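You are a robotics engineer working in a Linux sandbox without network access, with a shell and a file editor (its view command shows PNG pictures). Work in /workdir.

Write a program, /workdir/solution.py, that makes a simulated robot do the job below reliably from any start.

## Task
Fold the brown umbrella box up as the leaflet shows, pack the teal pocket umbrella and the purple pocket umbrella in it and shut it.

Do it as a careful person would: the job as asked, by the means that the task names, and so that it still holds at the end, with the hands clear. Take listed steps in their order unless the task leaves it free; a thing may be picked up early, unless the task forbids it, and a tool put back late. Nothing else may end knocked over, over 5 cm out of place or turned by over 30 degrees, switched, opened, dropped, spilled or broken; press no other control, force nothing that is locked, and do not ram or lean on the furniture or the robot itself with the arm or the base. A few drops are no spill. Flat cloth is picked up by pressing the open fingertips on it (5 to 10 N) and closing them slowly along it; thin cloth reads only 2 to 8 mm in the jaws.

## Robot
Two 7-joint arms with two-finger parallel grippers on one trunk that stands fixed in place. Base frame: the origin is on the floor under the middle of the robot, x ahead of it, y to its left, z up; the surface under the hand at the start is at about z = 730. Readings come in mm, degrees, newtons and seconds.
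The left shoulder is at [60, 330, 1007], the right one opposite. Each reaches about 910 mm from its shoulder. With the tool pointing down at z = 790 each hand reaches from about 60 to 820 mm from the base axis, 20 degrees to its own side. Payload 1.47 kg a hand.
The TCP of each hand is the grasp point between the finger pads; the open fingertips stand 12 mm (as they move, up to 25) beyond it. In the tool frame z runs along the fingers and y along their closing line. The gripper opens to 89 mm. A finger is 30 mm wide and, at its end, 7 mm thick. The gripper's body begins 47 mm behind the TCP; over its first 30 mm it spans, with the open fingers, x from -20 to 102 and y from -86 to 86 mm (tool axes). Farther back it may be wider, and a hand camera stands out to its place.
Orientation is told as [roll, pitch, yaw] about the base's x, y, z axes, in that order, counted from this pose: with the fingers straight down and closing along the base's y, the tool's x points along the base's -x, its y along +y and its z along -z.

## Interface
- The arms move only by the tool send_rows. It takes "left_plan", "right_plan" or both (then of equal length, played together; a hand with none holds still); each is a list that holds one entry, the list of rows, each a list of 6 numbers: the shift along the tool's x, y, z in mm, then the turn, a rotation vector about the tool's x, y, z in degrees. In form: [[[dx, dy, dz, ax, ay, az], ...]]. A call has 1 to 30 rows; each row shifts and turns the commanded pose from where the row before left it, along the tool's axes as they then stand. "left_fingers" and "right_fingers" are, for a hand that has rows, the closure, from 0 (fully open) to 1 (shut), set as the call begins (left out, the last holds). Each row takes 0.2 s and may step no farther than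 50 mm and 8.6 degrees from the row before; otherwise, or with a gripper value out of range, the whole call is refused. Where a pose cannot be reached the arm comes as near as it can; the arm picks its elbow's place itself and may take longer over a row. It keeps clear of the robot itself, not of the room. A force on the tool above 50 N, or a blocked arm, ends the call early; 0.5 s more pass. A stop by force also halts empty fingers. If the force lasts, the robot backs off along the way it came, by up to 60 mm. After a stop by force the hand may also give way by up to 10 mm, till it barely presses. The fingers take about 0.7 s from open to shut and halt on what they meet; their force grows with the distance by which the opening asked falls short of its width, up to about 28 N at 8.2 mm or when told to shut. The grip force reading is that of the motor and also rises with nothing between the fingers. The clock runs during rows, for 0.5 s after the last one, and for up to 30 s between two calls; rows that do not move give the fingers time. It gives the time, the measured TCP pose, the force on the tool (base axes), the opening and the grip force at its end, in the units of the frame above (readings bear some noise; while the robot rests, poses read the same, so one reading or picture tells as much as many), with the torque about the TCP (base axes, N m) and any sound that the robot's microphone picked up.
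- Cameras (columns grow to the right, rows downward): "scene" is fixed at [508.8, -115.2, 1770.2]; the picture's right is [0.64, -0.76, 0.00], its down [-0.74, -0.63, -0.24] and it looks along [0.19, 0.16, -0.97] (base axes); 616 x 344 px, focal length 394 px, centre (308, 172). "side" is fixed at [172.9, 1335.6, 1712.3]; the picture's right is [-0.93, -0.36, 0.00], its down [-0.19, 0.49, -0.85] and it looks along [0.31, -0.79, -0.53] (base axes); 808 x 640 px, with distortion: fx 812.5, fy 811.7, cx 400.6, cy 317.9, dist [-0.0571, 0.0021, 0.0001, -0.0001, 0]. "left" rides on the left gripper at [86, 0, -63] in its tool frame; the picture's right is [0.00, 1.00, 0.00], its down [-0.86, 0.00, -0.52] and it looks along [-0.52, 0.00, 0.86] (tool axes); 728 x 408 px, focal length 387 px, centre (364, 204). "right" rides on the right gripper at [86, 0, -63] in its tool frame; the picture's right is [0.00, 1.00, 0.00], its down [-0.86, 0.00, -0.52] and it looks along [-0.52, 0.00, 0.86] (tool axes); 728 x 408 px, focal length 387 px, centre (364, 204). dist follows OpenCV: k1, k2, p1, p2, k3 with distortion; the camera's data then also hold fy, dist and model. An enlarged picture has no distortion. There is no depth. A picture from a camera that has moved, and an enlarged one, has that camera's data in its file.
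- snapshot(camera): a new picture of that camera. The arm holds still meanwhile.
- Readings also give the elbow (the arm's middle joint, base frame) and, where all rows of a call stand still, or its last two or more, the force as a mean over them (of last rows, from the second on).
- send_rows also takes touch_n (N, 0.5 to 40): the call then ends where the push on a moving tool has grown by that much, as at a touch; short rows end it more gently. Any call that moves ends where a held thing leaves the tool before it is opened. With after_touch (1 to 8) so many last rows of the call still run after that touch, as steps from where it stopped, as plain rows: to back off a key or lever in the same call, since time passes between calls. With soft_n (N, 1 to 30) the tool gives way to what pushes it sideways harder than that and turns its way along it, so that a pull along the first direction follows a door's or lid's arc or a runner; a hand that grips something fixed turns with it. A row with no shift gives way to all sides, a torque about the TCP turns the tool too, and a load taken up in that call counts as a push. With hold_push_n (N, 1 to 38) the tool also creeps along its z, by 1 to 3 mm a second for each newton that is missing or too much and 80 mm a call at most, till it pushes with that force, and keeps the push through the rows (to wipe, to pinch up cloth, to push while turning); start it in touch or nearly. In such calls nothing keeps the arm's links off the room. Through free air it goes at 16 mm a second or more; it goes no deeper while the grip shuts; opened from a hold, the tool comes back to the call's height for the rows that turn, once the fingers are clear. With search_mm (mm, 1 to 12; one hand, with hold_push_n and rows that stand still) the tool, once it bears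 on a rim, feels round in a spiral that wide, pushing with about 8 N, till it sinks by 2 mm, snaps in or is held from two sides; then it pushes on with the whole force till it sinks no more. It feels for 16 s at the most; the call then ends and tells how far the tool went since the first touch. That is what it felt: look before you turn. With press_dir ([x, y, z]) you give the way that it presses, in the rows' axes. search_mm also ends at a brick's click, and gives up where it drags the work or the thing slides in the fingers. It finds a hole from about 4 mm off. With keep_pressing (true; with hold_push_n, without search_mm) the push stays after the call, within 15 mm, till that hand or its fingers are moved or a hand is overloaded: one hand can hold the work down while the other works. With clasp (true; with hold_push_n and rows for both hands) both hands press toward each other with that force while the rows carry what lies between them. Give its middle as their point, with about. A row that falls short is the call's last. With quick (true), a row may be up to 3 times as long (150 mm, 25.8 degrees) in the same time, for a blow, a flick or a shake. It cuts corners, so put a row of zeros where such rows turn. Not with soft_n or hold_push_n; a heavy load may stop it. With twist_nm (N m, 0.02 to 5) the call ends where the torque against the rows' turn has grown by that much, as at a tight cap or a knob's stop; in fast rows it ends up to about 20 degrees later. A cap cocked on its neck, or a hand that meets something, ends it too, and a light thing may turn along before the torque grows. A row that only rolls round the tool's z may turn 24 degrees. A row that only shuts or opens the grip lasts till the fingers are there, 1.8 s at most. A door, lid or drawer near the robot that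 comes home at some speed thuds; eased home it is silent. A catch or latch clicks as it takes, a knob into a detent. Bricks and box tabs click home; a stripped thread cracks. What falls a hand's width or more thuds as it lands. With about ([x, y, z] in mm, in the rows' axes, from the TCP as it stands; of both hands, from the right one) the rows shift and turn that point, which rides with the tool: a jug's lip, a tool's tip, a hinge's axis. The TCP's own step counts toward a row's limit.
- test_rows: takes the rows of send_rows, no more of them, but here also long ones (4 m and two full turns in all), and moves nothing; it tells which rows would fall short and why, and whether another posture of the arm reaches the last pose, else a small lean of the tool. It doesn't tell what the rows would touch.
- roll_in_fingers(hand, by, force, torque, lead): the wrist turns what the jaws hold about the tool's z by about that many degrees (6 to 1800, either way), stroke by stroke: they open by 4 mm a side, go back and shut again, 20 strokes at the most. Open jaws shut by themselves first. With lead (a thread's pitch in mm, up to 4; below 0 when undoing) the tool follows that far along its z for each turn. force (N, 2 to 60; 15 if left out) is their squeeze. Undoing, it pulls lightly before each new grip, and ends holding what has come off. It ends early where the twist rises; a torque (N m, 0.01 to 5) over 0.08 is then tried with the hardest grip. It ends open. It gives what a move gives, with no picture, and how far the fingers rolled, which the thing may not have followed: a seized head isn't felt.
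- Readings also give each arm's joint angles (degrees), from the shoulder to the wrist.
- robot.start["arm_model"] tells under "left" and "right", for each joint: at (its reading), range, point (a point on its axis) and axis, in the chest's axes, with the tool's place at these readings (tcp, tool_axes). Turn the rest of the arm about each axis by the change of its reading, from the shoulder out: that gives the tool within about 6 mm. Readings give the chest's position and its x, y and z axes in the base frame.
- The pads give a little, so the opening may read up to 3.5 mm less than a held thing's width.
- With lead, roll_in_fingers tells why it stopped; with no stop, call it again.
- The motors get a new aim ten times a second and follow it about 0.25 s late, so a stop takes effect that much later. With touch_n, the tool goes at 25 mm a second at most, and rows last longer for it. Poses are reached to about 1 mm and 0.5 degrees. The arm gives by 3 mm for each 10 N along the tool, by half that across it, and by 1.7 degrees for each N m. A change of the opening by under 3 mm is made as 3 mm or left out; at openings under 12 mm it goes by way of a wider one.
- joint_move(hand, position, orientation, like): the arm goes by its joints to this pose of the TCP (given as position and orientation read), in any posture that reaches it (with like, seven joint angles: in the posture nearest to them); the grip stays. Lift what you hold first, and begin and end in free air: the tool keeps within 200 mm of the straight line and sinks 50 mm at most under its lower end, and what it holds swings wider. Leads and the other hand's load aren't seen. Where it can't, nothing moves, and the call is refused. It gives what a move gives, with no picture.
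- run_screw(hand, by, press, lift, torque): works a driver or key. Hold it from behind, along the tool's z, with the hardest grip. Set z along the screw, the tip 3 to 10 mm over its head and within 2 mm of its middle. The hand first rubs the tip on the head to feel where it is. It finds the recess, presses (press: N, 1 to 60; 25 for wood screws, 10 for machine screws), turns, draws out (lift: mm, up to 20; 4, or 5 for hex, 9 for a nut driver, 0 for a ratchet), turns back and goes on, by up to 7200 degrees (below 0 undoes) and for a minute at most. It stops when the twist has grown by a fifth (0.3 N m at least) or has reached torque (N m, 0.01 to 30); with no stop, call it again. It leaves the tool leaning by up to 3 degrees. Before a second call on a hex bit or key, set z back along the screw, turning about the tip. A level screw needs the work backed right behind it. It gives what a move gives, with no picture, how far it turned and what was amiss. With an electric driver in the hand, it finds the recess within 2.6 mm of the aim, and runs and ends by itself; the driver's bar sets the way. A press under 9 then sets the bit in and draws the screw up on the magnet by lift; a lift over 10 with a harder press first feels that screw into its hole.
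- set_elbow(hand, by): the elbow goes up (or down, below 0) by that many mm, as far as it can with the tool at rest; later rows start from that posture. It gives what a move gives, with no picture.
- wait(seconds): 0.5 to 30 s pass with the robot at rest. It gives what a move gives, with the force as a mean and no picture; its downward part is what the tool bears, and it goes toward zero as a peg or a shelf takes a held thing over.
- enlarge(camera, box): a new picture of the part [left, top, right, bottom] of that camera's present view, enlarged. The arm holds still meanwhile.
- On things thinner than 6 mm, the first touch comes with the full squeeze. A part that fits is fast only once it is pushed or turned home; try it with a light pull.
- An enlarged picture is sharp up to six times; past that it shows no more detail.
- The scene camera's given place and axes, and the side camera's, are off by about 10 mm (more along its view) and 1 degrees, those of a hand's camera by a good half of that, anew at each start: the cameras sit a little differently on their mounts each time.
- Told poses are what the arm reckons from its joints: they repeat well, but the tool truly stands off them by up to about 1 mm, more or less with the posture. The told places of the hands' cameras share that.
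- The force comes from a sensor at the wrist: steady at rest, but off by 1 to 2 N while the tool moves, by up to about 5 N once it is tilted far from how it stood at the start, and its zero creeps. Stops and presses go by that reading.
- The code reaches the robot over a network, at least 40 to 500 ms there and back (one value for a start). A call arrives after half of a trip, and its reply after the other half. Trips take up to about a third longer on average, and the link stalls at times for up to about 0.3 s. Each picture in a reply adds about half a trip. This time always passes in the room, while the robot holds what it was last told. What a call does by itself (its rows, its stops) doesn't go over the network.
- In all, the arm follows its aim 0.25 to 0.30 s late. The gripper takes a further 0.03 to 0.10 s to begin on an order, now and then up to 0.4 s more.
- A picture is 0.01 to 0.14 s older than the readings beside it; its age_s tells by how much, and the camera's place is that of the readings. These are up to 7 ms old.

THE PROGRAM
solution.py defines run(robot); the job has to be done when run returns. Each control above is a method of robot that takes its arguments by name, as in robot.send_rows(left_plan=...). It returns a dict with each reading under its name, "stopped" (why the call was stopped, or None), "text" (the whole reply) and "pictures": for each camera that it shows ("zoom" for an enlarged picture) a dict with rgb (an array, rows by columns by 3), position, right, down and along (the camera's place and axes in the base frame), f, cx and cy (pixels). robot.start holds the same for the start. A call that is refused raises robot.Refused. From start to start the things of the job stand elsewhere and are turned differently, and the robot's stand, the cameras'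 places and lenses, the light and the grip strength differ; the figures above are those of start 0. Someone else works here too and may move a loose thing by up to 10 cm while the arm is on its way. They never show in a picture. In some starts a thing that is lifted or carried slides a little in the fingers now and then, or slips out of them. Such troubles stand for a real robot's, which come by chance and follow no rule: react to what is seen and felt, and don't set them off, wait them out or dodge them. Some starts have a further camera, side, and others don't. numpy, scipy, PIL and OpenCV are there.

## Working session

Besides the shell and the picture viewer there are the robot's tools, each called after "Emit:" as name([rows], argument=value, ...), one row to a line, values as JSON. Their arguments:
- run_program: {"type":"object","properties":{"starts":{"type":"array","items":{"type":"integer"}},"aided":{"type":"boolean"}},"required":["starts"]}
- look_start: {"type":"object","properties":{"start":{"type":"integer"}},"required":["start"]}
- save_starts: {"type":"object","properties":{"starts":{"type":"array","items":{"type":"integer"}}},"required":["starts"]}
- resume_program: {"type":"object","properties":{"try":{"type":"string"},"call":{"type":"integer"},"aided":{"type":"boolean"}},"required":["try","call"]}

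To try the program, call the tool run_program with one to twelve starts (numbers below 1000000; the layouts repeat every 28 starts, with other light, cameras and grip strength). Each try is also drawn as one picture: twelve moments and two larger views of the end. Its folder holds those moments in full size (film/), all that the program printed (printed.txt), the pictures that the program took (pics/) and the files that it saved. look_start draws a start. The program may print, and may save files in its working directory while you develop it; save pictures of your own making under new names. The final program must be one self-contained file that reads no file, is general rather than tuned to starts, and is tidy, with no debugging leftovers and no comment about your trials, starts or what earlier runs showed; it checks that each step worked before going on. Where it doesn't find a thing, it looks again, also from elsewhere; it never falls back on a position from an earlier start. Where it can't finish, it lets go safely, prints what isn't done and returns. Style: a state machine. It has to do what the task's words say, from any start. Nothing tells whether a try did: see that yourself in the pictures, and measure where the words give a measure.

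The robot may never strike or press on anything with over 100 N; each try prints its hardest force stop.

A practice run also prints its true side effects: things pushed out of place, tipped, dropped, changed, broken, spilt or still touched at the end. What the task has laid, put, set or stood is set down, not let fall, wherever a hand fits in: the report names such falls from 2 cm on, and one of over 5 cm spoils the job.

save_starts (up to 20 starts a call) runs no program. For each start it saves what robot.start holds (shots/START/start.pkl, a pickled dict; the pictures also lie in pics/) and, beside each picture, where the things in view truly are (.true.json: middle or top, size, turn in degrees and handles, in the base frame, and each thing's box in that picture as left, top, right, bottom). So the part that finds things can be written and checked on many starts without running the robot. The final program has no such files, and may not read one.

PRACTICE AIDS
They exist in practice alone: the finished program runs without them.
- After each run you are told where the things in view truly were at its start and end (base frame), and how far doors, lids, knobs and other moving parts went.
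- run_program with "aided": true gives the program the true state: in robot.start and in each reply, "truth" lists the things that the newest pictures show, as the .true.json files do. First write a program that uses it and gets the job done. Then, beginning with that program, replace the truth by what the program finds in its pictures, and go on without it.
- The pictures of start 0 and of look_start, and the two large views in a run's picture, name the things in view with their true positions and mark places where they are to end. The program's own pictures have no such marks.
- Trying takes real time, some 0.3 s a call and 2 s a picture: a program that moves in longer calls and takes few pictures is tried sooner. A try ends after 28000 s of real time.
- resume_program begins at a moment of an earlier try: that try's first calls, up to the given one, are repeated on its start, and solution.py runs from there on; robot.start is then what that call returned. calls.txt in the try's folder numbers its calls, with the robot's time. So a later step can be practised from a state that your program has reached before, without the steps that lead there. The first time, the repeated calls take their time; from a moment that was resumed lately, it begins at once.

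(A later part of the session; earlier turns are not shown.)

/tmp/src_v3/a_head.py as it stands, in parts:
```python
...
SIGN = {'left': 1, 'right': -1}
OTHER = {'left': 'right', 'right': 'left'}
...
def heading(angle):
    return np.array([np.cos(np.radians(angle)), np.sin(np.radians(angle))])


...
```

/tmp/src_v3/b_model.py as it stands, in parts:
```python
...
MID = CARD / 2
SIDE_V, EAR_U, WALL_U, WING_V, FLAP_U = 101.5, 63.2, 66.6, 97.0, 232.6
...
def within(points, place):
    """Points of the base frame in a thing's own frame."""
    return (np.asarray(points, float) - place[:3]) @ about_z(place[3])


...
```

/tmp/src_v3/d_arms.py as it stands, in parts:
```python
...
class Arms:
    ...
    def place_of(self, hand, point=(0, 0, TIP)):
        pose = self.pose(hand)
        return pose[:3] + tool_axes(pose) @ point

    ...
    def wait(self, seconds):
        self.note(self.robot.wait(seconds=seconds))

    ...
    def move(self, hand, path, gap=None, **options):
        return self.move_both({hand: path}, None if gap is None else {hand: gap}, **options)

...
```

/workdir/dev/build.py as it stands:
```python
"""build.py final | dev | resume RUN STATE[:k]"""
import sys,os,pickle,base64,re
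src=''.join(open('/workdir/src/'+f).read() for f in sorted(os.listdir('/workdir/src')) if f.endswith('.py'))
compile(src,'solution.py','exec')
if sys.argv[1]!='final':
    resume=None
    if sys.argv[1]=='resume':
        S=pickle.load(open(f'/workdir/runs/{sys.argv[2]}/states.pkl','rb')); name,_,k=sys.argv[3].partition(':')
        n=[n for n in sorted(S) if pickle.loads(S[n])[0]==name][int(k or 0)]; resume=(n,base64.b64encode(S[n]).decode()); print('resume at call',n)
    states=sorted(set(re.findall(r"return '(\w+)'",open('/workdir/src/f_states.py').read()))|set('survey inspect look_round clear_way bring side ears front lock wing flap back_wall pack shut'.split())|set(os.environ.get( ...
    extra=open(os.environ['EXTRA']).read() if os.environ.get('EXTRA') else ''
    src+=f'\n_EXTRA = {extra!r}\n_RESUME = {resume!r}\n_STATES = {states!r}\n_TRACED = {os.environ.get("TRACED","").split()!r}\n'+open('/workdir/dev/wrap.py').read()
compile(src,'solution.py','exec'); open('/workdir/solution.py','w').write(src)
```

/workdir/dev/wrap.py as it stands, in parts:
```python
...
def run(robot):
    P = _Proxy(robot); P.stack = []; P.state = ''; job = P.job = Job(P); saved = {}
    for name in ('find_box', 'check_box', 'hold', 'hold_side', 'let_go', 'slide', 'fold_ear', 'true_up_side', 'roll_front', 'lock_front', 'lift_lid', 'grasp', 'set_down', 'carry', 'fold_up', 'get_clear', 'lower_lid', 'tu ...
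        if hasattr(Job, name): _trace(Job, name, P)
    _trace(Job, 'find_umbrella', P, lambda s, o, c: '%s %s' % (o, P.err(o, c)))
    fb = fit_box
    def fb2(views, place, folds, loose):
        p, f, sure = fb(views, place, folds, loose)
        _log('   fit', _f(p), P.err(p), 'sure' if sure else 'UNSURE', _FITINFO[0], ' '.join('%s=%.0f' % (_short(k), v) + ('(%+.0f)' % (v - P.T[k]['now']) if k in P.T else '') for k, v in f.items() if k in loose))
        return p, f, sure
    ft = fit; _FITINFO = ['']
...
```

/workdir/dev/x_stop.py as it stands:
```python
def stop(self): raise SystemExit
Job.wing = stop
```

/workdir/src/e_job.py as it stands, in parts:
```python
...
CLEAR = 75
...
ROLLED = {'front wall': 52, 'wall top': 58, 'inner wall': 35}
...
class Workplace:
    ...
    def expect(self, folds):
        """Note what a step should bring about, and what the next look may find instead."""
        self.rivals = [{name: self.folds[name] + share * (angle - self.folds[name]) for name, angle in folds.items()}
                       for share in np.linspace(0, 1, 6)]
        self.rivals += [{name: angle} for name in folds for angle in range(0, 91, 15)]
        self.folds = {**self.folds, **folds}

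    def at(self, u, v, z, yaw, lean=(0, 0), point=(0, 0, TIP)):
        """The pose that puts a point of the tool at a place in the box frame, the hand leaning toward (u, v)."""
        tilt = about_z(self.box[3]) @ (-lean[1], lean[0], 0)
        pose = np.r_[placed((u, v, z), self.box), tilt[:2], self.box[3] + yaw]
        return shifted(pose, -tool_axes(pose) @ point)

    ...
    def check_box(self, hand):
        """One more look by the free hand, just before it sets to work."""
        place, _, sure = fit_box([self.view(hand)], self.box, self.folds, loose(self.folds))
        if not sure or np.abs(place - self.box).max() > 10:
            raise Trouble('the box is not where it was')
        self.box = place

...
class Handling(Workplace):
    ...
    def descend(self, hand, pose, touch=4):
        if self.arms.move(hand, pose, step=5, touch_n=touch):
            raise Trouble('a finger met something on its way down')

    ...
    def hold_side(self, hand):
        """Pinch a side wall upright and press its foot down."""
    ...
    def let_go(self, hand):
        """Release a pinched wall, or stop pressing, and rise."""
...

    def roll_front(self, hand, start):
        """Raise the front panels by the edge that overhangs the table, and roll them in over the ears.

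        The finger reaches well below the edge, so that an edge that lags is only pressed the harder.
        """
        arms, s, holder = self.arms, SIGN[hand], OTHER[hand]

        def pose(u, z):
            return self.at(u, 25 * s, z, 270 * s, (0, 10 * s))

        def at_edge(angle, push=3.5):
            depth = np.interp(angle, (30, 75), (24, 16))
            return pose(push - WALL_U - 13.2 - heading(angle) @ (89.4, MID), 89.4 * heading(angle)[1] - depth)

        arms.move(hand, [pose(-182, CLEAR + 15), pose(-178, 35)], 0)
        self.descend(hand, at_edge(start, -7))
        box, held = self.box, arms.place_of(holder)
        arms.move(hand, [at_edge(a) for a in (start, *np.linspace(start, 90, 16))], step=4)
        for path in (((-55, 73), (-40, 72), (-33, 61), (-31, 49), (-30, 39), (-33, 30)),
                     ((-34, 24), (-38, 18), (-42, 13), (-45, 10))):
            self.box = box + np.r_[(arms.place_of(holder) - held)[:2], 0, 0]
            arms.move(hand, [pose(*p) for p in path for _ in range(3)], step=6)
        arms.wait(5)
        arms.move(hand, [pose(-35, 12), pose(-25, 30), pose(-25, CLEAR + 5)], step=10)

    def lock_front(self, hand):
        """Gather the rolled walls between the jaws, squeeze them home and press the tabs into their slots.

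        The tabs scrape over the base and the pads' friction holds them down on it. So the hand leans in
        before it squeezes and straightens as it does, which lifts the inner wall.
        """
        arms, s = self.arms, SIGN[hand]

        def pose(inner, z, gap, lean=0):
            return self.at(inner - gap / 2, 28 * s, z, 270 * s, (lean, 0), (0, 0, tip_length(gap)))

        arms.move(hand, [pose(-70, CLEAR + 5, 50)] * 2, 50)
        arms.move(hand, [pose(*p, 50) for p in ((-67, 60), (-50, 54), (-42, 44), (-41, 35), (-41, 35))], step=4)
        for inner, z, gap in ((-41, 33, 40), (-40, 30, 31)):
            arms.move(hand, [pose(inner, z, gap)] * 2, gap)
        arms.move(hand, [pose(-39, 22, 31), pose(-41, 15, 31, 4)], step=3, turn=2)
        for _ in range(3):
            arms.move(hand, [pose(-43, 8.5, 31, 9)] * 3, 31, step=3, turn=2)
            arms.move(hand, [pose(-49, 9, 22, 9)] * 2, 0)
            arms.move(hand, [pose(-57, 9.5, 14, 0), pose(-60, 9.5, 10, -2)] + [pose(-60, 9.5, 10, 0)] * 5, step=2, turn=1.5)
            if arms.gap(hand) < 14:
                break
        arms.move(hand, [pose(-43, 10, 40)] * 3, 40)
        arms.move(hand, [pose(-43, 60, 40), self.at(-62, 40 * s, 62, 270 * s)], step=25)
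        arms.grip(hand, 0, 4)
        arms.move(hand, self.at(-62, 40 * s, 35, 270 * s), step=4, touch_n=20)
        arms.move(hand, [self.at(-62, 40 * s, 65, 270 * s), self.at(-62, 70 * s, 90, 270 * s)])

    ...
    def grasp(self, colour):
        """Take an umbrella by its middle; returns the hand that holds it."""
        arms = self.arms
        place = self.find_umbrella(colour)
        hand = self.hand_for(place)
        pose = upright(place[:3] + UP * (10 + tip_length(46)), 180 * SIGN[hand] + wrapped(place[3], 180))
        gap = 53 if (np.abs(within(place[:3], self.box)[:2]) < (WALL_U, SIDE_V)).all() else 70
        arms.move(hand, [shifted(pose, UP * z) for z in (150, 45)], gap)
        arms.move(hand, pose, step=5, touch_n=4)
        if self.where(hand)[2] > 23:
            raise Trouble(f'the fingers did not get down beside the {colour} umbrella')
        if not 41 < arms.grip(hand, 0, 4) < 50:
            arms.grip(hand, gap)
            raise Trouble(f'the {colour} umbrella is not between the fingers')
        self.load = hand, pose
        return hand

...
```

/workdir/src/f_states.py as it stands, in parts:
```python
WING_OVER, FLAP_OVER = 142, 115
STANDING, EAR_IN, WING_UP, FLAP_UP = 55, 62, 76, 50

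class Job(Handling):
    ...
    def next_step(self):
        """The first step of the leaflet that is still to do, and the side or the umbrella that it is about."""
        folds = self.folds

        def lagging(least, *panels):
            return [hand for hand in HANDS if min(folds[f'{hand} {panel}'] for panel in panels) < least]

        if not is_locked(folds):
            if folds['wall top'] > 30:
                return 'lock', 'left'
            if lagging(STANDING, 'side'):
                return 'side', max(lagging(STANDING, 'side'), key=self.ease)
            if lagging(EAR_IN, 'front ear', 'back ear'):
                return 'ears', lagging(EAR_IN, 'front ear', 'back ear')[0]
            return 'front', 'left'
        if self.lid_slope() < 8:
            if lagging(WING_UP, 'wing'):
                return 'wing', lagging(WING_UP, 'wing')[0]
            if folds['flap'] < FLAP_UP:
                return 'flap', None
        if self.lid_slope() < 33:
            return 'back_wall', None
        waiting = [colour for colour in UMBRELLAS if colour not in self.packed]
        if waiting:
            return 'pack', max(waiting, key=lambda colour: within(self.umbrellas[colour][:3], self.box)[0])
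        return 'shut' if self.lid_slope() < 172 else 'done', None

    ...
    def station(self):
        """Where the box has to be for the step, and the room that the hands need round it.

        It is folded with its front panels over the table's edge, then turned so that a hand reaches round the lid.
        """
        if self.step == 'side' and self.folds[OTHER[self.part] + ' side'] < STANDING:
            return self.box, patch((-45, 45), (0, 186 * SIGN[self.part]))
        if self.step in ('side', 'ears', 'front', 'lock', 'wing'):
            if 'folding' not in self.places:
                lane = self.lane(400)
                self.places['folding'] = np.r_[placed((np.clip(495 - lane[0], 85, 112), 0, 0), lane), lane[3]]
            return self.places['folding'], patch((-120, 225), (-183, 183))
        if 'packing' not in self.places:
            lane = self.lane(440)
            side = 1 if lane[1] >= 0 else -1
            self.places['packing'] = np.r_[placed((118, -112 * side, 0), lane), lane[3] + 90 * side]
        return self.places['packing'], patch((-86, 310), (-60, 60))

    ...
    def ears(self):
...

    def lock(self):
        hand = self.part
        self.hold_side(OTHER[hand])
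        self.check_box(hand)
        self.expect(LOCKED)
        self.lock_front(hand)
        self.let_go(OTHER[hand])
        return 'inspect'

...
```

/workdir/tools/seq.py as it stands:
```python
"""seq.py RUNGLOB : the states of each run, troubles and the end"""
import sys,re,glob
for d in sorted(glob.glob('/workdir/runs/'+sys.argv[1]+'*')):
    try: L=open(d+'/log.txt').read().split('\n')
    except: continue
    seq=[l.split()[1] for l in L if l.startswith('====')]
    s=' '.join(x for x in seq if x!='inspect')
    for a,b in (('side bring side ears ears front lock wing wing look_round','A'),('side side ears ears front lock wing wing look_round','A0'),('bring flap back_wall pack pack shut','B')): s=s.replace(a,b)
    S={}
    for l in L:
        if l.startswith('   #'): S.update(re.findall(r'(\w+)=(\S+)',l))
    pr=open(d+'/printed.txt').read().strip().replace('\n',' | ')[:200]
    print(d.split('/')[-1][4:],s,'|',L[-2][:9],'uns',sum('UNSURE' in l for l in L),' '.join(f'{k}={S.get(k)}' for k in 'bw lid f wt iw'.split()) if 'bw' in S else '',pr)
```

View /workdir/view/a.png

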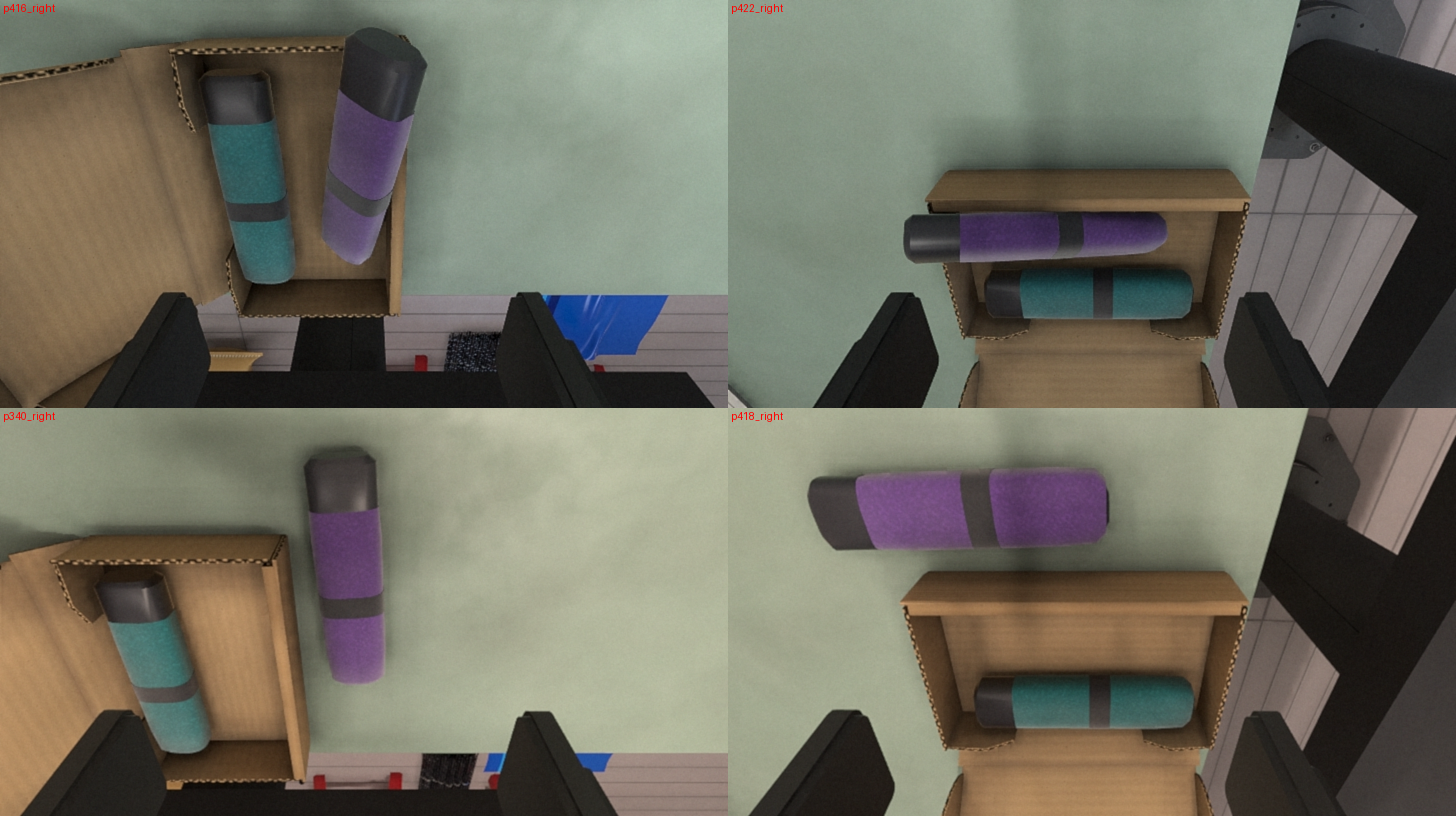

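```bash
cd /workdir; python3 - <<'E'
p='src/e_job.py'; s=open(p).read()
old=s[s.index("    def roll_front(self, hand, start):"):s.index("    def lock_front(self, hand):")]
new='''    def at_front(self, hand, u, z):
        return self.at(u, 25 * SIGN[hand], z, 270 * SIGN[hand], (0, 10 * SIGN[hand]))

    def raise_front(self, hand, start, radius, lowest):
        """Swing the front panels upright by their outermost edge, from the angle at which that stands.

        The finger reaches well below the edge, so that an edge that lags is only pressed the harder.
        """
        def at_edge(angle, push=3.5):
            depth = np.interp(angle, (30, 75), (24, 16))
            return self.at_front(hand, push - WALL_U - 13.2 - heading(angle) @ (radius, MID),
                                 max(radius * heading(angle)[1] - depth, lowest))

        self.arms.move(hand, [self.at_front(hand, -182, CLEAR + 15), self.at_front(hand, -178, 35)], 0)
        self.descend(hand, at_edge(start, -7))
        self.arms.move(hand, [at_edge(a) for a in (start, *np.linspace(start, 90, 16))], step=4)

    def roll_front(self, hand, start):
        """Raise the front panels by the edge that overhangs the table, and roll them in over the ears."""
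        arms, holder = self.arms, OTHER[hand]
        box, held = self.box, arms.place_of(holder)
        self.raise_front(hand, start, 89.4, -24)
        for path in (((-55, 73), (-40, 72), (-33, 61), (-31, 49), (-30, 39), (-33, 30)),
                     ((-34, 24), (-38, 18), (-42, 13), (-45, 10))):
            self.box = box + np.r_[(arms.place_of(holder) - held)[:2], 0, 0]
            arms.move(hand, [self.at_front(hand, *p) for p in path for _ in range(3)], step=6)
        arms.wait(5)
        arms.move(hand, [self.at_front(hand, *p) for p in ((-35, 12), (-25, 30), (-25, CLEAR + 5))], step=10)

    def prop_front(self, hand, start):
        """Crease a front wall anew that has sunk back too far under its rolled top."""
        self.raise_front(hand, start, 44.3, 2)
        self.arms.move(hand, [self.at_front(hand, -74, 30)] * 2)
        self.arms.wait(5)
        self.arms.move(hand, [self.at_front(hand, *p) for p in ((-130, 30), (-130, CLEAR + 15))], step=15)

'''
s=s.replace(old,new)
s=s.replace('''        gap = 53 if (np.abs(within(place[:3], self.box)[:2]) < (WALL_U, SIDE_V)).all() else 70
''','''        gap = 53 if (np.abs(within(place[:3], self.box)[:2]) < (WALL_U + 55, SIDE_V + 55)).all() else 70
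''')
open(p,'w').write(s)
p='src/f_states.py'; s=open(p).read()
s=s.replace('''                return 'lock', 'left'
''','''                return 'lock' if folds['front wall'] > FRONT_UP else 'prop', 'left'
''')
s=s.replace("STANDING, EAR_IN, WING_UP, FLAP_UP = 55, 62, 76, 50","STANDING, EAR_IN, FRONT_UP, WING_UP, FLAP_UP = 55, 62, 47, 76, 50")
s=s.replace("('side', 'ears', 'front', 'lock', 'wing')","('side', 'ears', 'front', 'prop', 'lock', 'wing')")
s=s.replace('''    def lock(self):
''','''    def prop(self):
        hand = self.part
        self.hold_side(OTHER[hand])
        self.check_box(hand)
        raised = self.folds['front wall']
        self.expect({'front wall': ROLLED['front wall']})
        self.prop_front(hand, raised)
        self.let_go(OTHER[hand])
        return 'inspect'

    def lock(self):
''')
open(p,'w').write(s)
p='dev/build.py'; s=open(p).read()
s=s.replace("front lock wing","front prop lock wing"); open(p,'w').write(s)
p='dev/wrap.py'; s=open(p).read()
s=s.replace("'roll_front', ","'roll_front', 'prop_front', "); open(p,'w').write(s)
E
grep -n "==== " runs/044_start2000/log.txt | head -12 | cut -c1-50; EXTRA=dev/x_stop.py python3 dev/build.py resume 044_start2000 inspect:1
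```

```text
1:==== front call 183 t0 cpu1 left
24:==== inspect call 200 t436 cpu1 J 24,4,14,139,1
30:==== clear_way call 203 t439 cpu1 left
50:==== inspect call 215 t460 cpu1 J 6,1,4,120,-0,
56:==== lock call 218 t463 cpu2 left
85:==== inspect call 241 t508 cpu2 J 18,-5,20,144,
92:==== lock call 244 t512 cpu3 left
121:==== inspect call 267 t556 cpu3 J 18,-4,20,144
128:==== bring call 270 t559 cpu4 left
137:==== inspect call 276 t576 cpu4 J 17,1,15,137,
143:==== lock call 279 t579 cpu4 left
171:==== inspect call 301 t622 cpu5 J 20,-4,22,144
resume at call 215
```

Emit:
resume_program(try="044_start2000", call=215, aided=true)

```text
start 2000: the program ran to its end; ended at 704 s after 119 calls; force stops 0; side effects: none; picture: runs/045_start2000/film.png
truly, at the start (base frame, mm): brown umbrella box middle [508.0, -22.0, 731.0], turned -65.0 degrees; teal pocket umbrella middle [520.0, 244.0, 744.0], turned -77.0 degrees; brown umbrella box inside top [510.0, -21.0, 733.0], turned -65.0 degrees; purple pocket umbrella middle [517.0, -294.0, 744.0], turned -90.0 degrees; brown umbrella box left back ear middle [535.0, 127.0, 731.0], turned to 0.0 degrees (shut 90.0, open 0.0); brown umbrella box left side middle [456.0, 90.0, 731.0], turned to 0.0 degrees (shut 90.0, open 0.0); brown umbrella box left lid wing middle [618.0, 154.0, 731.0], turned to 0.0 degrees (shut 90.0, open 0.0); brown umbrella box back wall middle [588.0, 16.0, 731.0], turned to -0.0 degrees (shut 90.0, open 0.0); brown umbrella box left front ear middle [374.0, 51.0, 731.0], turned to -0.0 degrees (shut 90.0, open 0.0); brown umbrella box lid middle [663.0, 51.0, 731.0], turned to -0.0 degrees (shut 90.0, open 0.0); brown umbrella box right front ear middle [479.0,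 -172.0, 731.0], turned to -0.0 degrees (shut 90.0, open 0.0); brown umbrella box right side middle [561.0, -133.0, 731.0], turned to 0.0 degrees (shut 90.0, open 0.0); brown umbrella box lid flap middle [734.0, 84.0, 731.0], turned to 0.0 degrees (shut 90.0, open 0.0); brown umbrella box front wall middle [428.0, -59.0, 731.0], turned to -0.0 degrees (shut 90.0, open 0.0); brown umbrella box right back ear middle [640.0, -96.0, 731.0], turned to 0.0 degrees (shut 90.0, open 0.0); brown umbrella box wall top middle [406.0, -70.0, 731.0], turned to -0.0 degrees (shut 90.0, open 0.0)
truly, at the end (base frame, mm): brown umbrella box middle [431.0, 19.0, 731.0], turned -92.0 degrees; teal pocket umbrella middle [520.0, 248.0, 744.0], turned -90.0 degrees; brown umbrella box inside top [433.0, 19.0, 733.0], turned -92.0 degrees; purple pocket umbrella middle [517.0, -294.0, 744.0], turned -90.0 degrees; brown umbrella box left side middle [435.0, 121.0, 753.0], turned to 89.1 degrees (shut 90.0, open 0.0); brown umbrella box right side middle [428.0, -82.0, 753.0], turned to 89.7 degrees (shut 90.0, open 0.0); brown umbrella box left back ear middle [498.0, 95.0, 753.0], turned to 88.6 degrees (shut 90.0, open 0.0); brown umbrella box right back ear middle [493.0, -60.0, 753.0], turned to 88.1 degrees (shut 90.0, open 0.0); brown umbrella box left front ear middle [370.0, 96.0, 753.0], turned to 89.5 degrees (shut 90.0, open 0.0); brown umbrella box wall top middle [368.0, 21.0, 775.0], turned to 89.3 degrees (shut 90.0, open 0.0); brown umbrella box inner wall middle [372.0, 21.0, 754.0], turned to 89.7 degrees (shut 90.0, open 0.0); brown umbrella box front wall middle [365.0, 21.0, 753.0], turned to 89.3 degrees (shut 90.0, open 0.0); brown umbrella box back wall middle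 [520.0, 17.0, 732.0], turned to 0.0 degrees (shut 90.0, open 0.0); brown umbrella box left lid wing middle [609.0, 127.0, 732.0], turned to 0.1 degrees (shut 90.0, open 0.0); brown umbrella box right lid wing middle [602.0, -99.0, 732.0], turned to 0.3 degrees (shut 90.0, open 0.0); brown umbrella box lid middle [603.0, 14.0, 732.0], turned to -0.0 degrees (shut 90.0, open 0.0)
truly, parts that move: brown umbrella box left back ear turns from 90 (shut) to 0 (open) degrees: 0 at the start, 0 to 88.9 on the way, 88.6 at the end; brown umbrella box left side turns from 90 (shut) to 0 (open) degrees: 0 at the start, 0 to 91 on the way, 89.1 at the end; brown umbrella box left lid wing turns from 90 (shut) to 0 (open) degrees: 0 at the start, 0 to 0.1 on the way, 0.1 at the end; brown umbrella box back wall turns from 90 (shut) to 0 (open) degrees: -0 at the start, -0 to 0.7 on the way, 0 at the end; brown umbrella box left front ear turns from 90 (shut) to 0 (open) degrees: -0 at the start, -0 to 113.4 on the way, 89.5 at the end; brown umbrella box lid turns from 90 (shut) to 0 (open) degrees: -0 at the start, -0.2 to -0 on the way, -0 at the end; brown umbrella box right front ear turns from 90 (shut) to 0 (open) degrees: -0 at the start, -0 to 104.9 on the way, 89.5 at the end; brown umbrella box right side turns from 90 (shut) to 0 (open) degrees: 0 at the start, 0 to 92.2 on the way, 89.7 at the end
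```

```bash
cd /workdir; python3 tools/seq.py 045_; cat runs/045_start2000/log.txt | grep -v "pic \|^find_box\|^let_go" | cut -c1-190 | head -60
```

```text
start2000 prop lock bring prop prop lock | END t702 uns 1 bw=0 lid=None f=None wt=89 iw=90 
==== inspect call 215 t0 cpu0 J 6,1,4,120,-0,58,10 | 29,-1,-1,127,-0,54,119
   #216 t463 L 29.4,134.9,177.1 F0.5,-0.4,0.1 g89 R 30.3,-134.7,177.0 F-0.1,-0.1,-0.1 g89 fw=42 iw=32 lbe=89 lfe=78 ls=82 rbe=88 rfe=78 rs=83 wt=57 box=423,17,731/0/0 teal=520,248,744/0/0 pu
   fit 422.5,16.2,730.2,-0.1 err -0.5,-0.8/-0.1 sure sd 0.3,0.2,0.1 ag 0.99,0.96 fw=43(+1) wt=65(+8) iw=24(-9) ls=86(+4) lfe=76(-1) lbe=89(+1) rs=86(+4) rfe=77(-1) rbe=88(-0)
==== prop call 218 t463 cpu1 left
hold_side(right)
   #219 t468 R 25.2,-102.8,60.4 F-0.0,0.3,0.2 g34 
   #220 t470 R 24.7,-102.8,10.0 F-0.1,0.1,0.1 g34 
   #221 t472 R 24.7,-100.6,9.6 F-0.1,-0.3,0.0 g14 box=423,18,731/0/0
   #222 t473 R 24.6,-100.1,0.9 F-0.4,-0.4,0.9 g14 STOP touch 
   #223 t475 R 25.1,-101.3,1.3 F-0.0,-0.1,0.2 g3 rfe=86 rs=90 box=423,18,732/0/0
   #224 t476 R 27.2,-99.8,1.2 F-4.1,-3.0,16.8 g3 box=425,19,731/0/0
check_box(left)
   fit 425.0,18.8,730.2,0.2 err -0.1,-0.2/0.2 sure sd 0.3,0.3,0.1 ag 1.00 fw=41(-1) wt=63(+6) iw=27(-6) ls=87(+5) lfe=76(-1) lbe=89(+1) rs=93(+3) rfe=81(-4) rbe=90(+1)
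prop_front(left 43)
   #226 t480 L -178.9,24.8,34.6 F0.8,-0.4,0.2 g0 
   #227 t483 L -121.1,25.4,8.6 F0.7,-0.4,0.4 g0 fw=43 iw=33
   #228 t487 L -79.8,25.7,28.1 F-2.4,0.3,-0.1 g0 fw=89 iw=31 lfe=103 ls=80 rfe=90 wt=52 box=427,20,732/0/1
   #229 t489 L -76.9,26.5,29.3 F-4.4,1.4,0.0 g0 fw=91 lfe=104 box=429,21,733/-1/1
   #230 t494 L -76.0,26.5,29.2 F-3.5,1.4,-0.3 g0 R 27.2,-101.2,1.0 F-1.5,-2.1,18.6 g3 
   #231 t497 L -131.0,25.4,91.1 F0.9,-0.4,0.2 g0 fw=52 lfe=80 rfe=87 rs=89 box=429,21,731/-1/0
   #232 t498 R 26.8,-102.6,-2.4 F1.0,-1.6,14.7 g35 rfe=81 rs=82 box=429,24,731/-1/0
   #233 t500 R 22.5,-103.3,86.7 F-0.1,-0.1,-0.1 g33 fw=51 box=428,24,732/-1/0
==== inspect call 233 t500 cpu1 J 25,-13,24,154,22,32,121 | 28,8,4,129,-0,42,33
   #234 t503 L 28.8,135.9,177.4 F0.4,-0.6,0.1 g89 R 29.9,-134.4,177.1 F-0.1,0.1,-0.2 g89 
   fit 428.3,23.6,730.2,-1.2 err 0.3,-0.4/-0.2 sure sd 0.3,0.2,0.1 ag 1.00,0.92 fw=52(+0) wt=60(+8) iw=23(-9) ls=87(+6) lfe=77(-3) lbe=89(-0) rs=86(+4) rfe=77(-4) rbe=88(-0)
==== lock call 236 t503 cpu1 left
hold_side(right)
   #237 t507 R 25.3,-102.5,60.0 F0.2,0.1,0.1 g34 
   #238 t510 R 25.1,-103.4,9.8 F0.0,-0.1,0.0 g34 
   #239 t511 R 24.9,-101.1,9.6 F0.0,-0.1,-0.1 g14 box=428,25,732/-1/0
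   #240 t513 R 24.9,-101.1,1.0 F-0.1,-0.2,0.6 g14 STOP touch box=429,26,731/-1/0
   #241 t514 R 24.9,-101.1,1.3 F-0.0,0.0,0.0 g3 rfe=87 rs=90 box=428,25,732/-1/0
   #242 t516 R 26.0,-100.1,1.4 F-5.4,-3.1,17.2 g3 box=429,26,731/-1/0
check_box(left)
   fit 429.0,25.8,730.2,-0.6 err 0.0,-0.2/0.4 sure sd 0.3,0.3,0.1 ag 1.00 fw=50(-1) wt=59(+7) iw=25(-6) ls=88(+7) lfe=77(-2) lbe=89(-0) rs=93(+3) rfe=77(-10) rbe=89(+1)
lock_front(left)
   #244 t519 L -95.5,27.8,79.8 F0.6,-0.3,0.1 g50/0N 
   #245 t523 L -66.8,27.8,37.0 F-1.6,0.1,4.5 g50/2N fw=34 iw=36 lfe=78 rfe=85 wt=77 box=429,26,731/0/0
   #246 t524 L -64.1,27.9,37.3 F-6.9,2.4,11.2 g41/5N fw=38 iw=35 lfe=93 ls=87 rfe=86 wt=87 box=431,26,731/-1/0
   #247 t526 L -61.9,27.7,37.5 F-15.8,6.2,23.3 g34/10N fw=42 iw=25 lfe=98 ls=88 rfe=92 wt=96 box=434,26,731/-1/0
   #248 t528 L -58.2,27.7,15.7 F-3.1,-0.5,4.2 g31/2N fw=6 iw=44 lfe=94 ls=84 rfe=94 wt=117 box=439,25,731/-2/0
   #249 t530 L -59.1,27.9,10.4 F-1.5,0.9,4.6 g31/2N fw=0 iw=45 lfe=93 rfe=93 wt=121
   #250 t531 L -56.3,27.8,12.5 F3.9,-0.5,3.2 g0/22N fw=2 iw=51 lfe=96 ls=83 rfe=96 wt=123 box=435,26,731/-1/0
   #251 t534 L -64.0,27.7,12.3 F0.9,-0.6,1.7 g0/21N STOP left fw=7 iw=50 lfe=97 ls=80 rfe=98 wt=124 box=433,27,731/0/0
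   #252 t536 L -63.8,27.6,11.3 F1.9,0.0,4.1 g0/22N fw=6 rfe=99 wt=125
   #253 t538 L -62.5,27.1,11.2 F1.3,-0.8,3.4 g40/0N fw=0 iw=47 lfe=94 rfe=94 wt=122
   #254 t539 L -62.9,39.9,61.5 F0.5,-0.5,0.3 g40/0N fw=17 iw=30 lfe=78 rfe=80 rs=89 wt=72 box=434,27,731/0/0
   #255 t541 L -62.1,40.5,61.6 F0.5,-0.4,0.2 g0/23N 
   #256 t543 L -61.9,40.1,33.6 F0.6,-0.4,0.3 g0/23N 
   #257 t544 L -62.6,70.5,88.7 F0.8,-0.3,0.1 g0/23N lfe=77
   #258 t546 R 29.3,-102.1,-2.8 F3.0,-1.2,14.4 g35 rfe=76 rs=83 box=433,31,731/-1/0
   #259 t547 R 24.6,-102.9,86.2 F-0.1,-0.0,-0.1 g33 box=432,30,732/-1/0
==== inspect call 259 t547 cpu2 J 17,-4,21,144,2,40,125 | 27,10,6,128,-2,43,35
   #260 t550 L 30.2,135.5,174.8 F0.6,-0.5,0.2 g89 R 29.6,-135.2,176.6 F0.0,0.0,-0.1 g89 
   fit 432.1,29.4,730.2,-0.7 err 0.1,-0.6/0.3 UNSURE sd 0.3,0.2,0.1 ag 0.75,0.67 lbe=88(-1) rbe=88(-1)
   fit 431.7,29.5,730.2,-0.8 err -0.3,-0.5/0.2 sure sd 0.3,0.2,0.1 ag 0.92,0.85 fw=17(-0) wt=78(+6) iw=88(+59) ls=83(+4) lfe=85(+8) lbe=88(-1) rs=87(+4) rfe=89(+13) rbe=87(-1)
==== bring call 262 t550 cpu2 left
slide(left 180 413,0,730,0 50)
   #263 t556 L 0.1,102.2,58.8 F0.7,-0.4,0.3 g40 
   #264 t558 L -0.1,102.3,15.3 F0.6,-0.3,0.4 g40 
```

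```bash
cd /workdir; for d in runs/03[2-9]_* runs/04[0-3]*; do [ -f $d/log.txt ] || continue; awk -v d=$d '/^lock_front/{f=1;n=0;next} f{n++; if(n==2){print substr(d,6), $4,$5, $7,$8,$9,$10,$11,$12,$13; f=0}}' $d/log.txt; done | sed 's/lfe=[0-9]*//;s/rfe=[0-9]*//;s/ls=[0-9]*//;s/rs=[0-9]*//;s/box=.*//;s/  */ /g' | awk '{print}' | sort -k4 | awk 'NR<=8 || NR%6==0'; sed -n '/==== prop call 2[5-9]/,$p' runs/045_start2000/log.txt | grep -v "pic \|^find_box\|^let_go\| R 2" | cut -c1-170 | head -50
```

```text
038_start151 -62.6,27.7,39.5 F1.9,2.1,6.8 fw=72 iw=45 wt=73 
043_start2000 -63.0,27.7,38.9 F2.0,1.1,7.1 fw=72 iw=47 wt=72 
032_start9 -63.2,27.9,39.2 F1.1,1.5,6.3 fw=73 iw=45 wt=73 
041_start2003 -63.4,28.0,39.2 F1.3,1.3,6.3 fw=73 iw=45 wt=74 
032_start0 -63.3,28.0,40.3 F2.4,1.2,7.4 fw=73 iw=46 wt=73 
033_start0 -62.8,27.7,39.6 F2.6,2.1,7.6 fw=73 iw=46 wt=73 
038_start162 -63.7,27.4,39.1 F1.8,1.0,6.6 fw=73 iw=46 wt=73 
039_start1010 -63.7,27.4,39.7 F1.1,1.8,7.3 fw=73 iw=46 wt=73 
032_start3 -64.3,27.9,38.6 F0.9,1.4,5.2 fw=74 iw=44 wt=74 
032_start21 -63.4,27.8,38.7 F1.2,0.2,5.9 fw=74 iw=45 wt=74 
034_start107 -63.8,27.9,39.3 F1.0,1.7,6.9 fw=74 iw=45 wt=74 
033_start5 -63.6,28.0,38.7 F1.9,2.2,6.9 fw=74 iw=46 wt=73 
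039_start1008 -63.9,27.9,38.5 F1.5,0.8,6.1 fw=74 iw=46 wt=73 
034_start102 -63.4,27.7,39.8 F1.9,1.2,6.8 fw=74 iw=47 wt=72 
034_start100 -63.5,28.0,38.5 F1.9,1.3,6.2 fw=75 iw=45 wt=74 
039_start1011 -64.1,27.7,39.0 F1.3,0.2,5.8 fw=75 iw=45 wt=74 
==== prop call 271 t571 cpu3 left
hold_side(right)
check_box(left)
   fit 415.2,2.1,730.2,0.1 err 0.2,0.1/0.1 sure sd 0.3,0.3,0.1 ag 0.98 fw=13(+0) wt=78(+6) iw=88(+59) ls=83(-1) lfe=82(+5) lbe=90(+1) rs=92(+2) rfe=76(-0) rbe=90(+1)
prop_front(left 14)
   #279 t588 L -177.1,26.0,35.5 F0.9,-0.3,0.1 g0 box=415,3,731/0/0
   #280 t592 L -129.7,25.6,2.1 F0.9,-0.1,0.5 g0 
   #281 t598 L -79.9,24.8,28.6 F-3.7,0.1,2.9 g0 fw=78 iw=28 lfe=97 ls=81 rfe=89 wt=65 box=425,3,731/-1/0
   #282 t599 L -76.6,25.1,29.3 F-2.9,-1.9,-0.3 g0 fw=82 lfe=101 ls=82 wt=64
   #283 t605 L -76.2,25.4,29.4 F-2.5,-1.5,-0.3 g0 R 32.9,-102.0,0.9 F2.9,-2.5,20.9 g3 fw=83 lfe=102
   #284 t608 L -130.6,25.8,90.0 F0.8,-0.1,0.0 g0 fw=42 lfe=78 rfe=86 box=425,4,731/-1/0
   #285 t609 R 31.1,-101.2,-2.5 F4.2,-0.8,15.0 g35 rfe=78 rs=83 box=424,8,731/-2/0
==== inspect call 286 t611 cpu3 J 25,-12,27,153,22,31,124 | 28,6,3,132,-1,42,32
   #287 t614 L 29.5,135.7,176.7 F0.6,-0.1,0.2 g89 R 31.0,-135.3,176.7 F0.1,-0.0,-0.1 g89 
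   fit 422.6,7.3,730.2,-1.8 err -0.4,-0.7/0.2 sure sd 0.4,0.2,0.1 ag 0.98,0.84 fw=42(-0) wt=77(+13) iw=88(+60) ls=82(+1) lfe=82(+4) lbe=89(+0) rs=86(+4) rfe=80(+1) rbe=87
==== prop call 289 t614 cpu4 left
hold_side(right)
check_box(left)
   fit 424.1,9.2,730.2,-1.4 err 0.2,-0.8/-0.4 sure sd 0.3,0.3,0.1 ag 0.98 fw=39(-2) wt=73(+9) iw=88(+60) ls=83(+1) lfe=82(+4) lbe=89(+0) rs=93(+3) rfe=82(-3) rbe=89(+1)
prop_front(left 42)
   #297 t630 L -178.8,24.2,35.1 F0.9,0.0,0.1 g0 
   #298 t634 L -121.2,24.9,6.6 F1.0,-0.1,0.1 g0 wt=65
   #299 t638 L -78.9,25.5,27.1 F-2.7,0.4,-0.2 g0 bw=1 fw=89 lfe=111 ls=83 rfe=90 rs=91 wt=63 box=427,11,734/-2/2
   #300 t640 L -76.3,25.9,28.4 F-3.8,0.5,-0.6 g0 fw=91 lfe=113 wt=62 box=429,11,735/-2/2
   #302 t648 L -130.0,25.0,89.6 F0.8,-0.2,0.0 g0 bw=0 fw=51 lfe=82 rfe=86 rs=89 box=429,11,731/-2/0
==== inspect call 304 t651 cpu4 J 24,-12,26,153,22,32,120 | 26,7,5,131,-0,42,34
   #305 t654 L 29.8,135.2,176.9 F0.5,-0.2,-0.1 g89 R 31.2,-134.9,176.6 F-0.2,-0.0,-0.2 g89 
   fit 429.0,13.8,730.2,-2.8 err 0.0,-0.2/0.2 sure sd 0.3,0.2,0.1 ag 0.98,0.87 fw=51(+0) wt=77(+15) iw=88(+61) ls=83(-0) lfe=82(+0) lbe=89(+0) rs=86(+3) rfe=80(-1) rbe=88
==== lock call 307 t654 cpu4 left
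hold_side(right)
check_box(left)
   fit 429.7,14.6,730.2,-2.2 err 0.7,-0.4/-0.2 sure sd 0.3,0.3,0.1 ag 0.98 fw=47(-3) wt=77(+15) iw=88(+61) ls=84(+1) lfe=82(+0) lbe=89(+0) rs=93(+3) rfe=80(-7) rbe=90(+1)
lock_front(left)
   #315 t670 L -94.4,28.2,80.2 F0.5,-0.2,0.0 g50/0N box=430,16,731/-2/0
   #316 t675 L -60.9,28.4,40.8 F3.3,2.5,9.1 g51/3N fw=67 iw=39 lfe=94 ls=90 rfe=89 wt=78
   #317 t676 L -58.6,27.9,40.1 F-1.7,3.4,13.9 g41/4N fw=74 iw=45 lfe=97 ls=91 rfe=96 rs=91 wt=73
   #318 t677 L -54.0,27.5,37.3 F-4.7,3.4,15.3 g35/12N fw=84 iw=47 lfe=89 ls=86 rfe=105 rs=92 wt=69 box=431,16,731/-2/0
   #319 t679 L -49.3,27.2,29.9 F-2.3,7.1,28.1 g36/13N fw=91 iw=74 lfe=96 wt=52
   #320 t681 L -57.4,28.6,9.7 F0.5,1.3,1.5 g31/2N STOP left fw=88 iw=63 lfe=90 ls=89 rfe=90 rs=90 wt=94
   #321 t682 L -58.1,28.4,9.2 F2.0,1.5,0.7 g31/0N ls=90
   #322 t683 L -62.5,28.6,10.2 F-5.1,4.1,5.6 g13/28N fw=91 iw=110 ls=89 wt=70 box=432,16,731/-2/0
   #323 t686 L -63.2,27.9,9.6 F6.7,-0.9,0.1 g10/28N fw=90 iw=109 wt=71 box=431,17,732/-1/0
   #324 t688 L -62.7,28.0,9.8 F0.6,-0.0,0.1 g40/0N [heard: click, click] fw=89 iw=97 wt=82 box=431,17,731/-1/0
   #325 t689 L -62.8,40.2,62.6 F0.3,-0.1,-0.3 g40/0N 
   #326 t691 L -62.1,39.4,62.0 F0.5,-0.2,-0.1 g0/21N 
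   #327 t694 L -60.5,40.0,46.0 F0.6,0.2,1.9 g0/22N STOP touch iw=90 wt=89 box=431,17,731/-2/0
   #328 t695 L -62.3,70.0,88.8 F0.6,-0.2,-0.1 g0/21N 
==== inspect call 330 t698 cpu5 J 16,-3,22,143,2,40,124 | 25,8,7,129,-1,43,35
   #331 t702 L 30.1,134.6,175.5 F0.6,0.0,0.0 g89 R 30.0,-135.7,177.9 F-0.1,0.2,-0.1 g89 
   fit 431.2,18.6,730.2,-1.9 err 0.2,-0.4/0.1 sure sd 0.2,0.2,0.1 ag 1.00,0.99 lbe=89(+1) rbe=89(+1)
```

```bash
cd /workdir; python3 dev/build.py dev
```

```text
(no output)
```

Emit:
run_program(starts=[2100,2101,2102,2103,2104,2105,2106,2107,2108,2109,2110,2111], aided=true)

```text
start 2100: the program ran to its end; ended at 648 s after 318 calls; force stops 0; side effects: none; picture: runs/046_start2100/film.png
truly, at the start (base frame, mm): brown umbrella box middle [607.0, -7.0, 731.0], turned -61.0 degrees; teal pocket umbrella middle [596.0, 279.0, 744.0], turned -105.0 degrees; brown umbrella box inside top [608.0, -6.0, 733.0], turned -61.0 degrees; purple pocket umbrella middle [606.0, -276.0, 744.0], turned -72.0 degrees; brown umbrella box left front ear middle [468.0, 57.0, 731.0], turned to -0.0 degrees (shut 90.0, open 0.0); brown umbrella box left side middle [546.0, 101.0, 731.0], turned to 0.0 degrees (shut 90.0, open 0.0); brown umbrella box inner wall middle [487.0, -74.0, 731.0], turned to 0.0 degrees (shut 90.0, open 0.0); brown umbrella box wall top middle [508.0, -62.0, 731.0], turned to -0.0 degrees (shut 90.0, open 0.0); brown umbrella box right front ear middle [588.0, -158.0, 731.0], turned to -0.0 degrees (shut 90.0, open 0.0); brown umbrella box left back ear middle [623.0, 143.0, 731.0], turned to 0.0 degrees (shut 90.0, open 0.0); brown umbrella box front wall middle [530.0, -50.0, 731.0], turned to -0.0 degrees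 (shut 90.0, open 0.0); brown umbrella box left lid wing middle [703.0, 177.0, 731.0], turned to 0.0 degrees (shut 90.0, open 0.0); brown umbrella box back wall middle [684.0, 37.0, 731.0], turned to -0.0 degrees (shut 90.0, open 0.0); brown umbrella box right side middle [667.0, -114.0, 731.0], turned to 0.0 degrees (shut 90.0, open 0.0)
truly, at the end (base frame, mm): brown umbrella box middle [521.0, -120.0, 731.0], turned 0.0 degrees; teal pocket umbrella middle [520.0, -84.0, 747.0], turned -90.0 degrees; brown umbrella box inside top [521.0, -118.0, 733.0], turned 0.0 degrees; purple pocket umbrella middle [522.0, -138.0, 747.0], turned -90.0 degrees; brown umbrella box wall top middle [520.0, -184.0, 775.0], turned to 84.4 degrees (shut 90.0, open 0.0); brown umbrella box lid flap middle [521.0, -175.0, 757.0], turned to 86.3 degrees (shut 90.0, open 0.0); brown umbrella box front wall middle [520.0, -187.0, 753.0], turned to 89.3 degrees (shut 90.0, open 0.0); brown umbrella box inner wall middle [521.0, -180.0, 754.0], turned to 94.6 degrees (shut 90.0, open 0.0); brown umbrella box lid middle [521.0, -113.0, 774.0], turned to 93.1 degrees (shut 90.0, open 0.0); brown umbrella box left front ear middle [446.0, -183.0, 753.0], turned to 89.5 degrees (shut 90.0, open 0.0); brown umbrella box right front ear middle [595.0, -184.0, 753.0], turned to 89.5 degrees (shut 90.0, open 0.0); brown umbrella box left lid wing middle [423.0, -115.0, 758.0], turned to 87.3 degrees (shut 90.0, open 0.0); brown umbrella box right lid wing middle [619.0, -116.0, 758.0], turned to 87.3 degrees (shut 90.0, open 0.0); brown umbrella box left side middle [419.0, -120.0, 753.0], turned to 89.1 degrees (shut 90.0, open 0.0); brown umbrella box right side middle [623.0, -120.0, 753.0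], turned to 89.1 degrees (shut 90.0, open 0.0); brown umbrella box back wall middle [521.0, -52.0, 753.0], turned to 87.0 degrees (shut 90.0, open 0.0)
truly, parts that move: brown umbrella box left front ear turns from 90 (shut) to 0 (open) degrees: -0 at the start, -12.7 to 134.2 on the way, 89.5 at the end; brown umbrella box left side turns from 90 (shut) to 0 (open) degrees: 0 at the start, 0 to 140.4 on the way, 89.1 at the end; brown umbrella box inner wall turns from 90 (shut) to 0 (open) degrees: 0 at the start, 0 to 110.9 on the way, 94.6 at the end; brown umbrella box wall top turns from 90 (shut) to 0 (open) degrees: -0 at the start, -0 to 97 on the way, 84.4 at the end; brown umbrella box right front ear turns from 90 (shut) to 0 (open) degrees: -0 at the start, -17.3 to 135 on the way, 89.5 at the end; brown umbrella box left back ear turns from 90 (shut) to 0 (open) degrees: 0 at the start, -12.7 to 154.2 on the way, 84.4 at the end; brown umbrella box front wall turns from 90 (shut) to 0 (open) degrees: -0 at the start, -0 to 90.6 on the way, 89.3 at the end; brown umbrella box left lid wing turns from 90 (shut) to 0 (open) degrees: 0 at the start, 0 to 143.9 on the way, 87.3 at the end

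start 2101: the program ran to its end; ended at 624 s after 319 calls; force stops 0; side effects: none; picture: runs/046_start2101/film.png
truly, at the start (base frame, mm): brown umbrella box middle [536.0, 41.0, 731.0], turned -108.0 degrees; teal pocket umbrella middle [580.0, 268.0, 744.0], turned -100.0 degrees; brown umbrella box inside top [537.0, 41.0, 733.0], turned -108.0 degrees; purple pocket umbrella middle [552.0, -279.0, 744.0], turned -99.0 degrees; brown umbrella box left front ear middle [489.0, 186.0, 731.0], turned to -0.0 degrees (shut 90.0, open 0.0); brown umbrella box inner wall middle [405.0, 85.0, 731.0], turned to 0.0 degrees (shut 90.0, open 0.0); brown umbrella box right side middle [497.0, -76.0, 731.0], turned to 0.0 degrees (shut 90.0, open 0.0); brown umbrella box wall top middle [428.0, 77.0, 731.0], turned to -0.0 degrees (shut 90.0, open 0.0); brown umbrella box right front ear middle [411.0, -47.0, 731.0], turned to -0.0 degrees (shut 90.0, open 0.0); brown umbrella box front wall middle [452.0, 69.0, 731.0], turned to -0.0 degrees (shut 90.0, open 0.0); brown umbrella box left side middle [574.0, 158.0, 731.0], turned to 0.0 degrees (shut 90.0, open 0.0); brown umbrella box right back ear middle [580.0, -103.0, 731.0], turned to 0.0 degrees (shut 90.0, open 0.0); brown umbrella box right lid wing middle [665.0, -121.0, 731.0], turned to 0.0 degrees (shut 90.0, open 0.0); brown umbrella box left back ear middle [658.0, 130.0, 731.0], turned to 0.0 degrees (shut 90.0, open 0.0); brown umbrella box back wall middle [619.0, 13.0, 731.0], turned to -0.0 degrees (shut 90.0, open 0.0); brown umbrella box lid middle [698.0, -13.0, 731.0], turned to -0.0 degrees (shut 90.0, open 0.0)
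truly, at the end (base frame, mm): brown umbrella box middle [470.0, -113.0, 731.0], turned 1.0 degrees; teal pocket umbrella middle [467.0, -74.0, 747.0], turned -90.0 degrees; purple pocket umbrella middle [468.0, -134.0, 747.0], turned -89.0 degrees; brown umbrella box wall top middle [470.0, -176.0, 775.0], turned to 85.1 degrees (shut 90.0, open 0.0); brown umbrella box lid flap middle [470.0, -168.0, 757.0], turned to 86.4 degrees (shut 90.0, open 0.0); brown umbrella box front wall middle [470.0, -180.0, 753.0], turned to 89.3 degrees (shut 90.0, open 0.0); brown umbrella box inner wall middle [470.0, -172.0, 754.0], turned to 93.9 degrees (shut 90.0, open 0.0); brown umbrella box lid middle [470.0, -105.0, 774.0], turned to 93.0 degrees (shut 90.0, open 0.0); brown umbrella box left front ear middle [395.0, -177.0, 753.0], turned to 89.5 degrees (shut 90.0, open 0.0); brown umbrella box right lid wing middle [567.0, -107.0, 758.0], turned to 87.3 degrees (shut 90.0, open 0.0); brown umbrella box left lid wing middle [372.0, -109.0, 758.0], turned to 87.3 degrees (shut 90.0, open 0.0); brown umbrella box right side middle [571.0, -112.0, 753.0], turned to 89.2 degrees (shut 90.0, open 0.0); brown umbrella box left side middle [368.0, -114.0, 753.0], turned to 89.1 degrees (shut 90.0, open 0.0); brown umbrella box back wall middle [469.0, -45.0, 753.0], turned to 87.0 degrees (shut 90.0, open 0.0); brown umbrella box right back ear middle [546.0, -48.0, 753.0], turned to 89.3 degrees (shut 90.0, open 0.0); brown umbrella box left back ear middle [392.0, -50.0, 753.0], turned to 89.4 degrees (shut 90.0, open 0.0)
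truly, parts that move: brown umbrella box left front ear turns from 90 (shut) to 0 (open) degrees: -0 at the start, -14.8 to 134.4 on the way, 89.5 at the end; brown umbrella box inner wall turns from 90 (shut) to 0 (open) degrees: 0 at the start, 0 to 108.7 on the way, 93.9 at the end; brown umbrella box right side turns from 90 (shut) to 0 (open) degrees: 0 at the start, 0 to 141.4 on the way, 89.2 at the end; brown umbrella box wall top turns from 90 (shut) to 0 (open) degrees: -0 at the start, -0 to 97.4 on the way, 85.1 at the end; brown umbrella box right front ear turns from 90 (shut) to 0 (open) degrees: -0 at the start, -14.7 to 135.9 on the way, 89.5 at the end; brown umbrella box front wall turns from 90 (shut) to 0 (open) degrees: -0 at the start, -0 to 90.7 on the way, 89.3 at the end; brown umbrella box left side turns from 90 (shut) to 0 (open) degrees: 0 at the start, 0 to 141.5 on the way, 89.1 at the end; brown umbrella box right back ear turns from 90 (shut) to 0 (open) degrees: 0 at the start, -14.6 to 153.9 on the way, 89.3 at the end

start 2102: the program ran to its end; ended at 630 s after 316 calls; force stops 0; side effects: none; picture: runs/046_start2102/film.png
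truly, at the start (base frame, mm): brown umbrella box middle [540.0, -34.0, 731.0], turned -108.0 degrees; teal pocket umbrella middle [586.0, 241.0, 744.0], turned -103.0 degrees; brown umbrella box inside top [541.0, -35.0, 733.0], turned -108.0 degrees; purple pocket umbrella middle [554.0, -289.0, 744.0], turned -111.0 degrees; brown umbrella box left front ear middle [492.0, 111.0, 731.0], turned to -0.0 degrees (shut 90.0, open 0.0); brown umbrella box left side middle [578.0, 83.0, 731.0], turned to 0.0 degrees (shut 90.0, open 0.0); brown umbrella box right front ear middle [416.0, -123.0, 731.0], turned to -0.0 degrees (shut 90.0, open 0.0); brown umbrella box wall top middle [432.0, 1.0, 731.0], turned to -0.0 degrees (shut 90.0, open 0.0); brown umbrella box front wall middle [456.0, -7.0, 731.0], turned to -0.0 degrees (shut 90.0, open 0.0); brown umbrella box inner wall middle [409.0, 8.0, 731.0], turned to 0.0 degrees (shut 90.0, open 0.0); brown umbrella box right side middle [502.0, -151.0, 731.0], turned to 0.0 degrees (shut 90.0, open 0.0); brown umbrella box left back ear middle [661.0, 56.0, 731.0], turned to 0.0 degrees (shut 90.0, open 0.0); brown umbrella box right back ear middle [585.0, -178.0, 731.0], turned to 0.0 degrees (shut 90.0, open 0.0); brown umbrella box back wall middle [624.0, -62.0, 731.0], turned to -0.0 degrees (shut 90.0, open 0.0); brown umbrella box left lid wing middle [740.0, 19.0, 731.0], turned to 0.0 degrees (shut 90.0, open 0.0); brown umbrella box right lid wing middle [670.0, -195.0, 731.0], turned to 0.0 degrees (shut 90.0, open 0.0)
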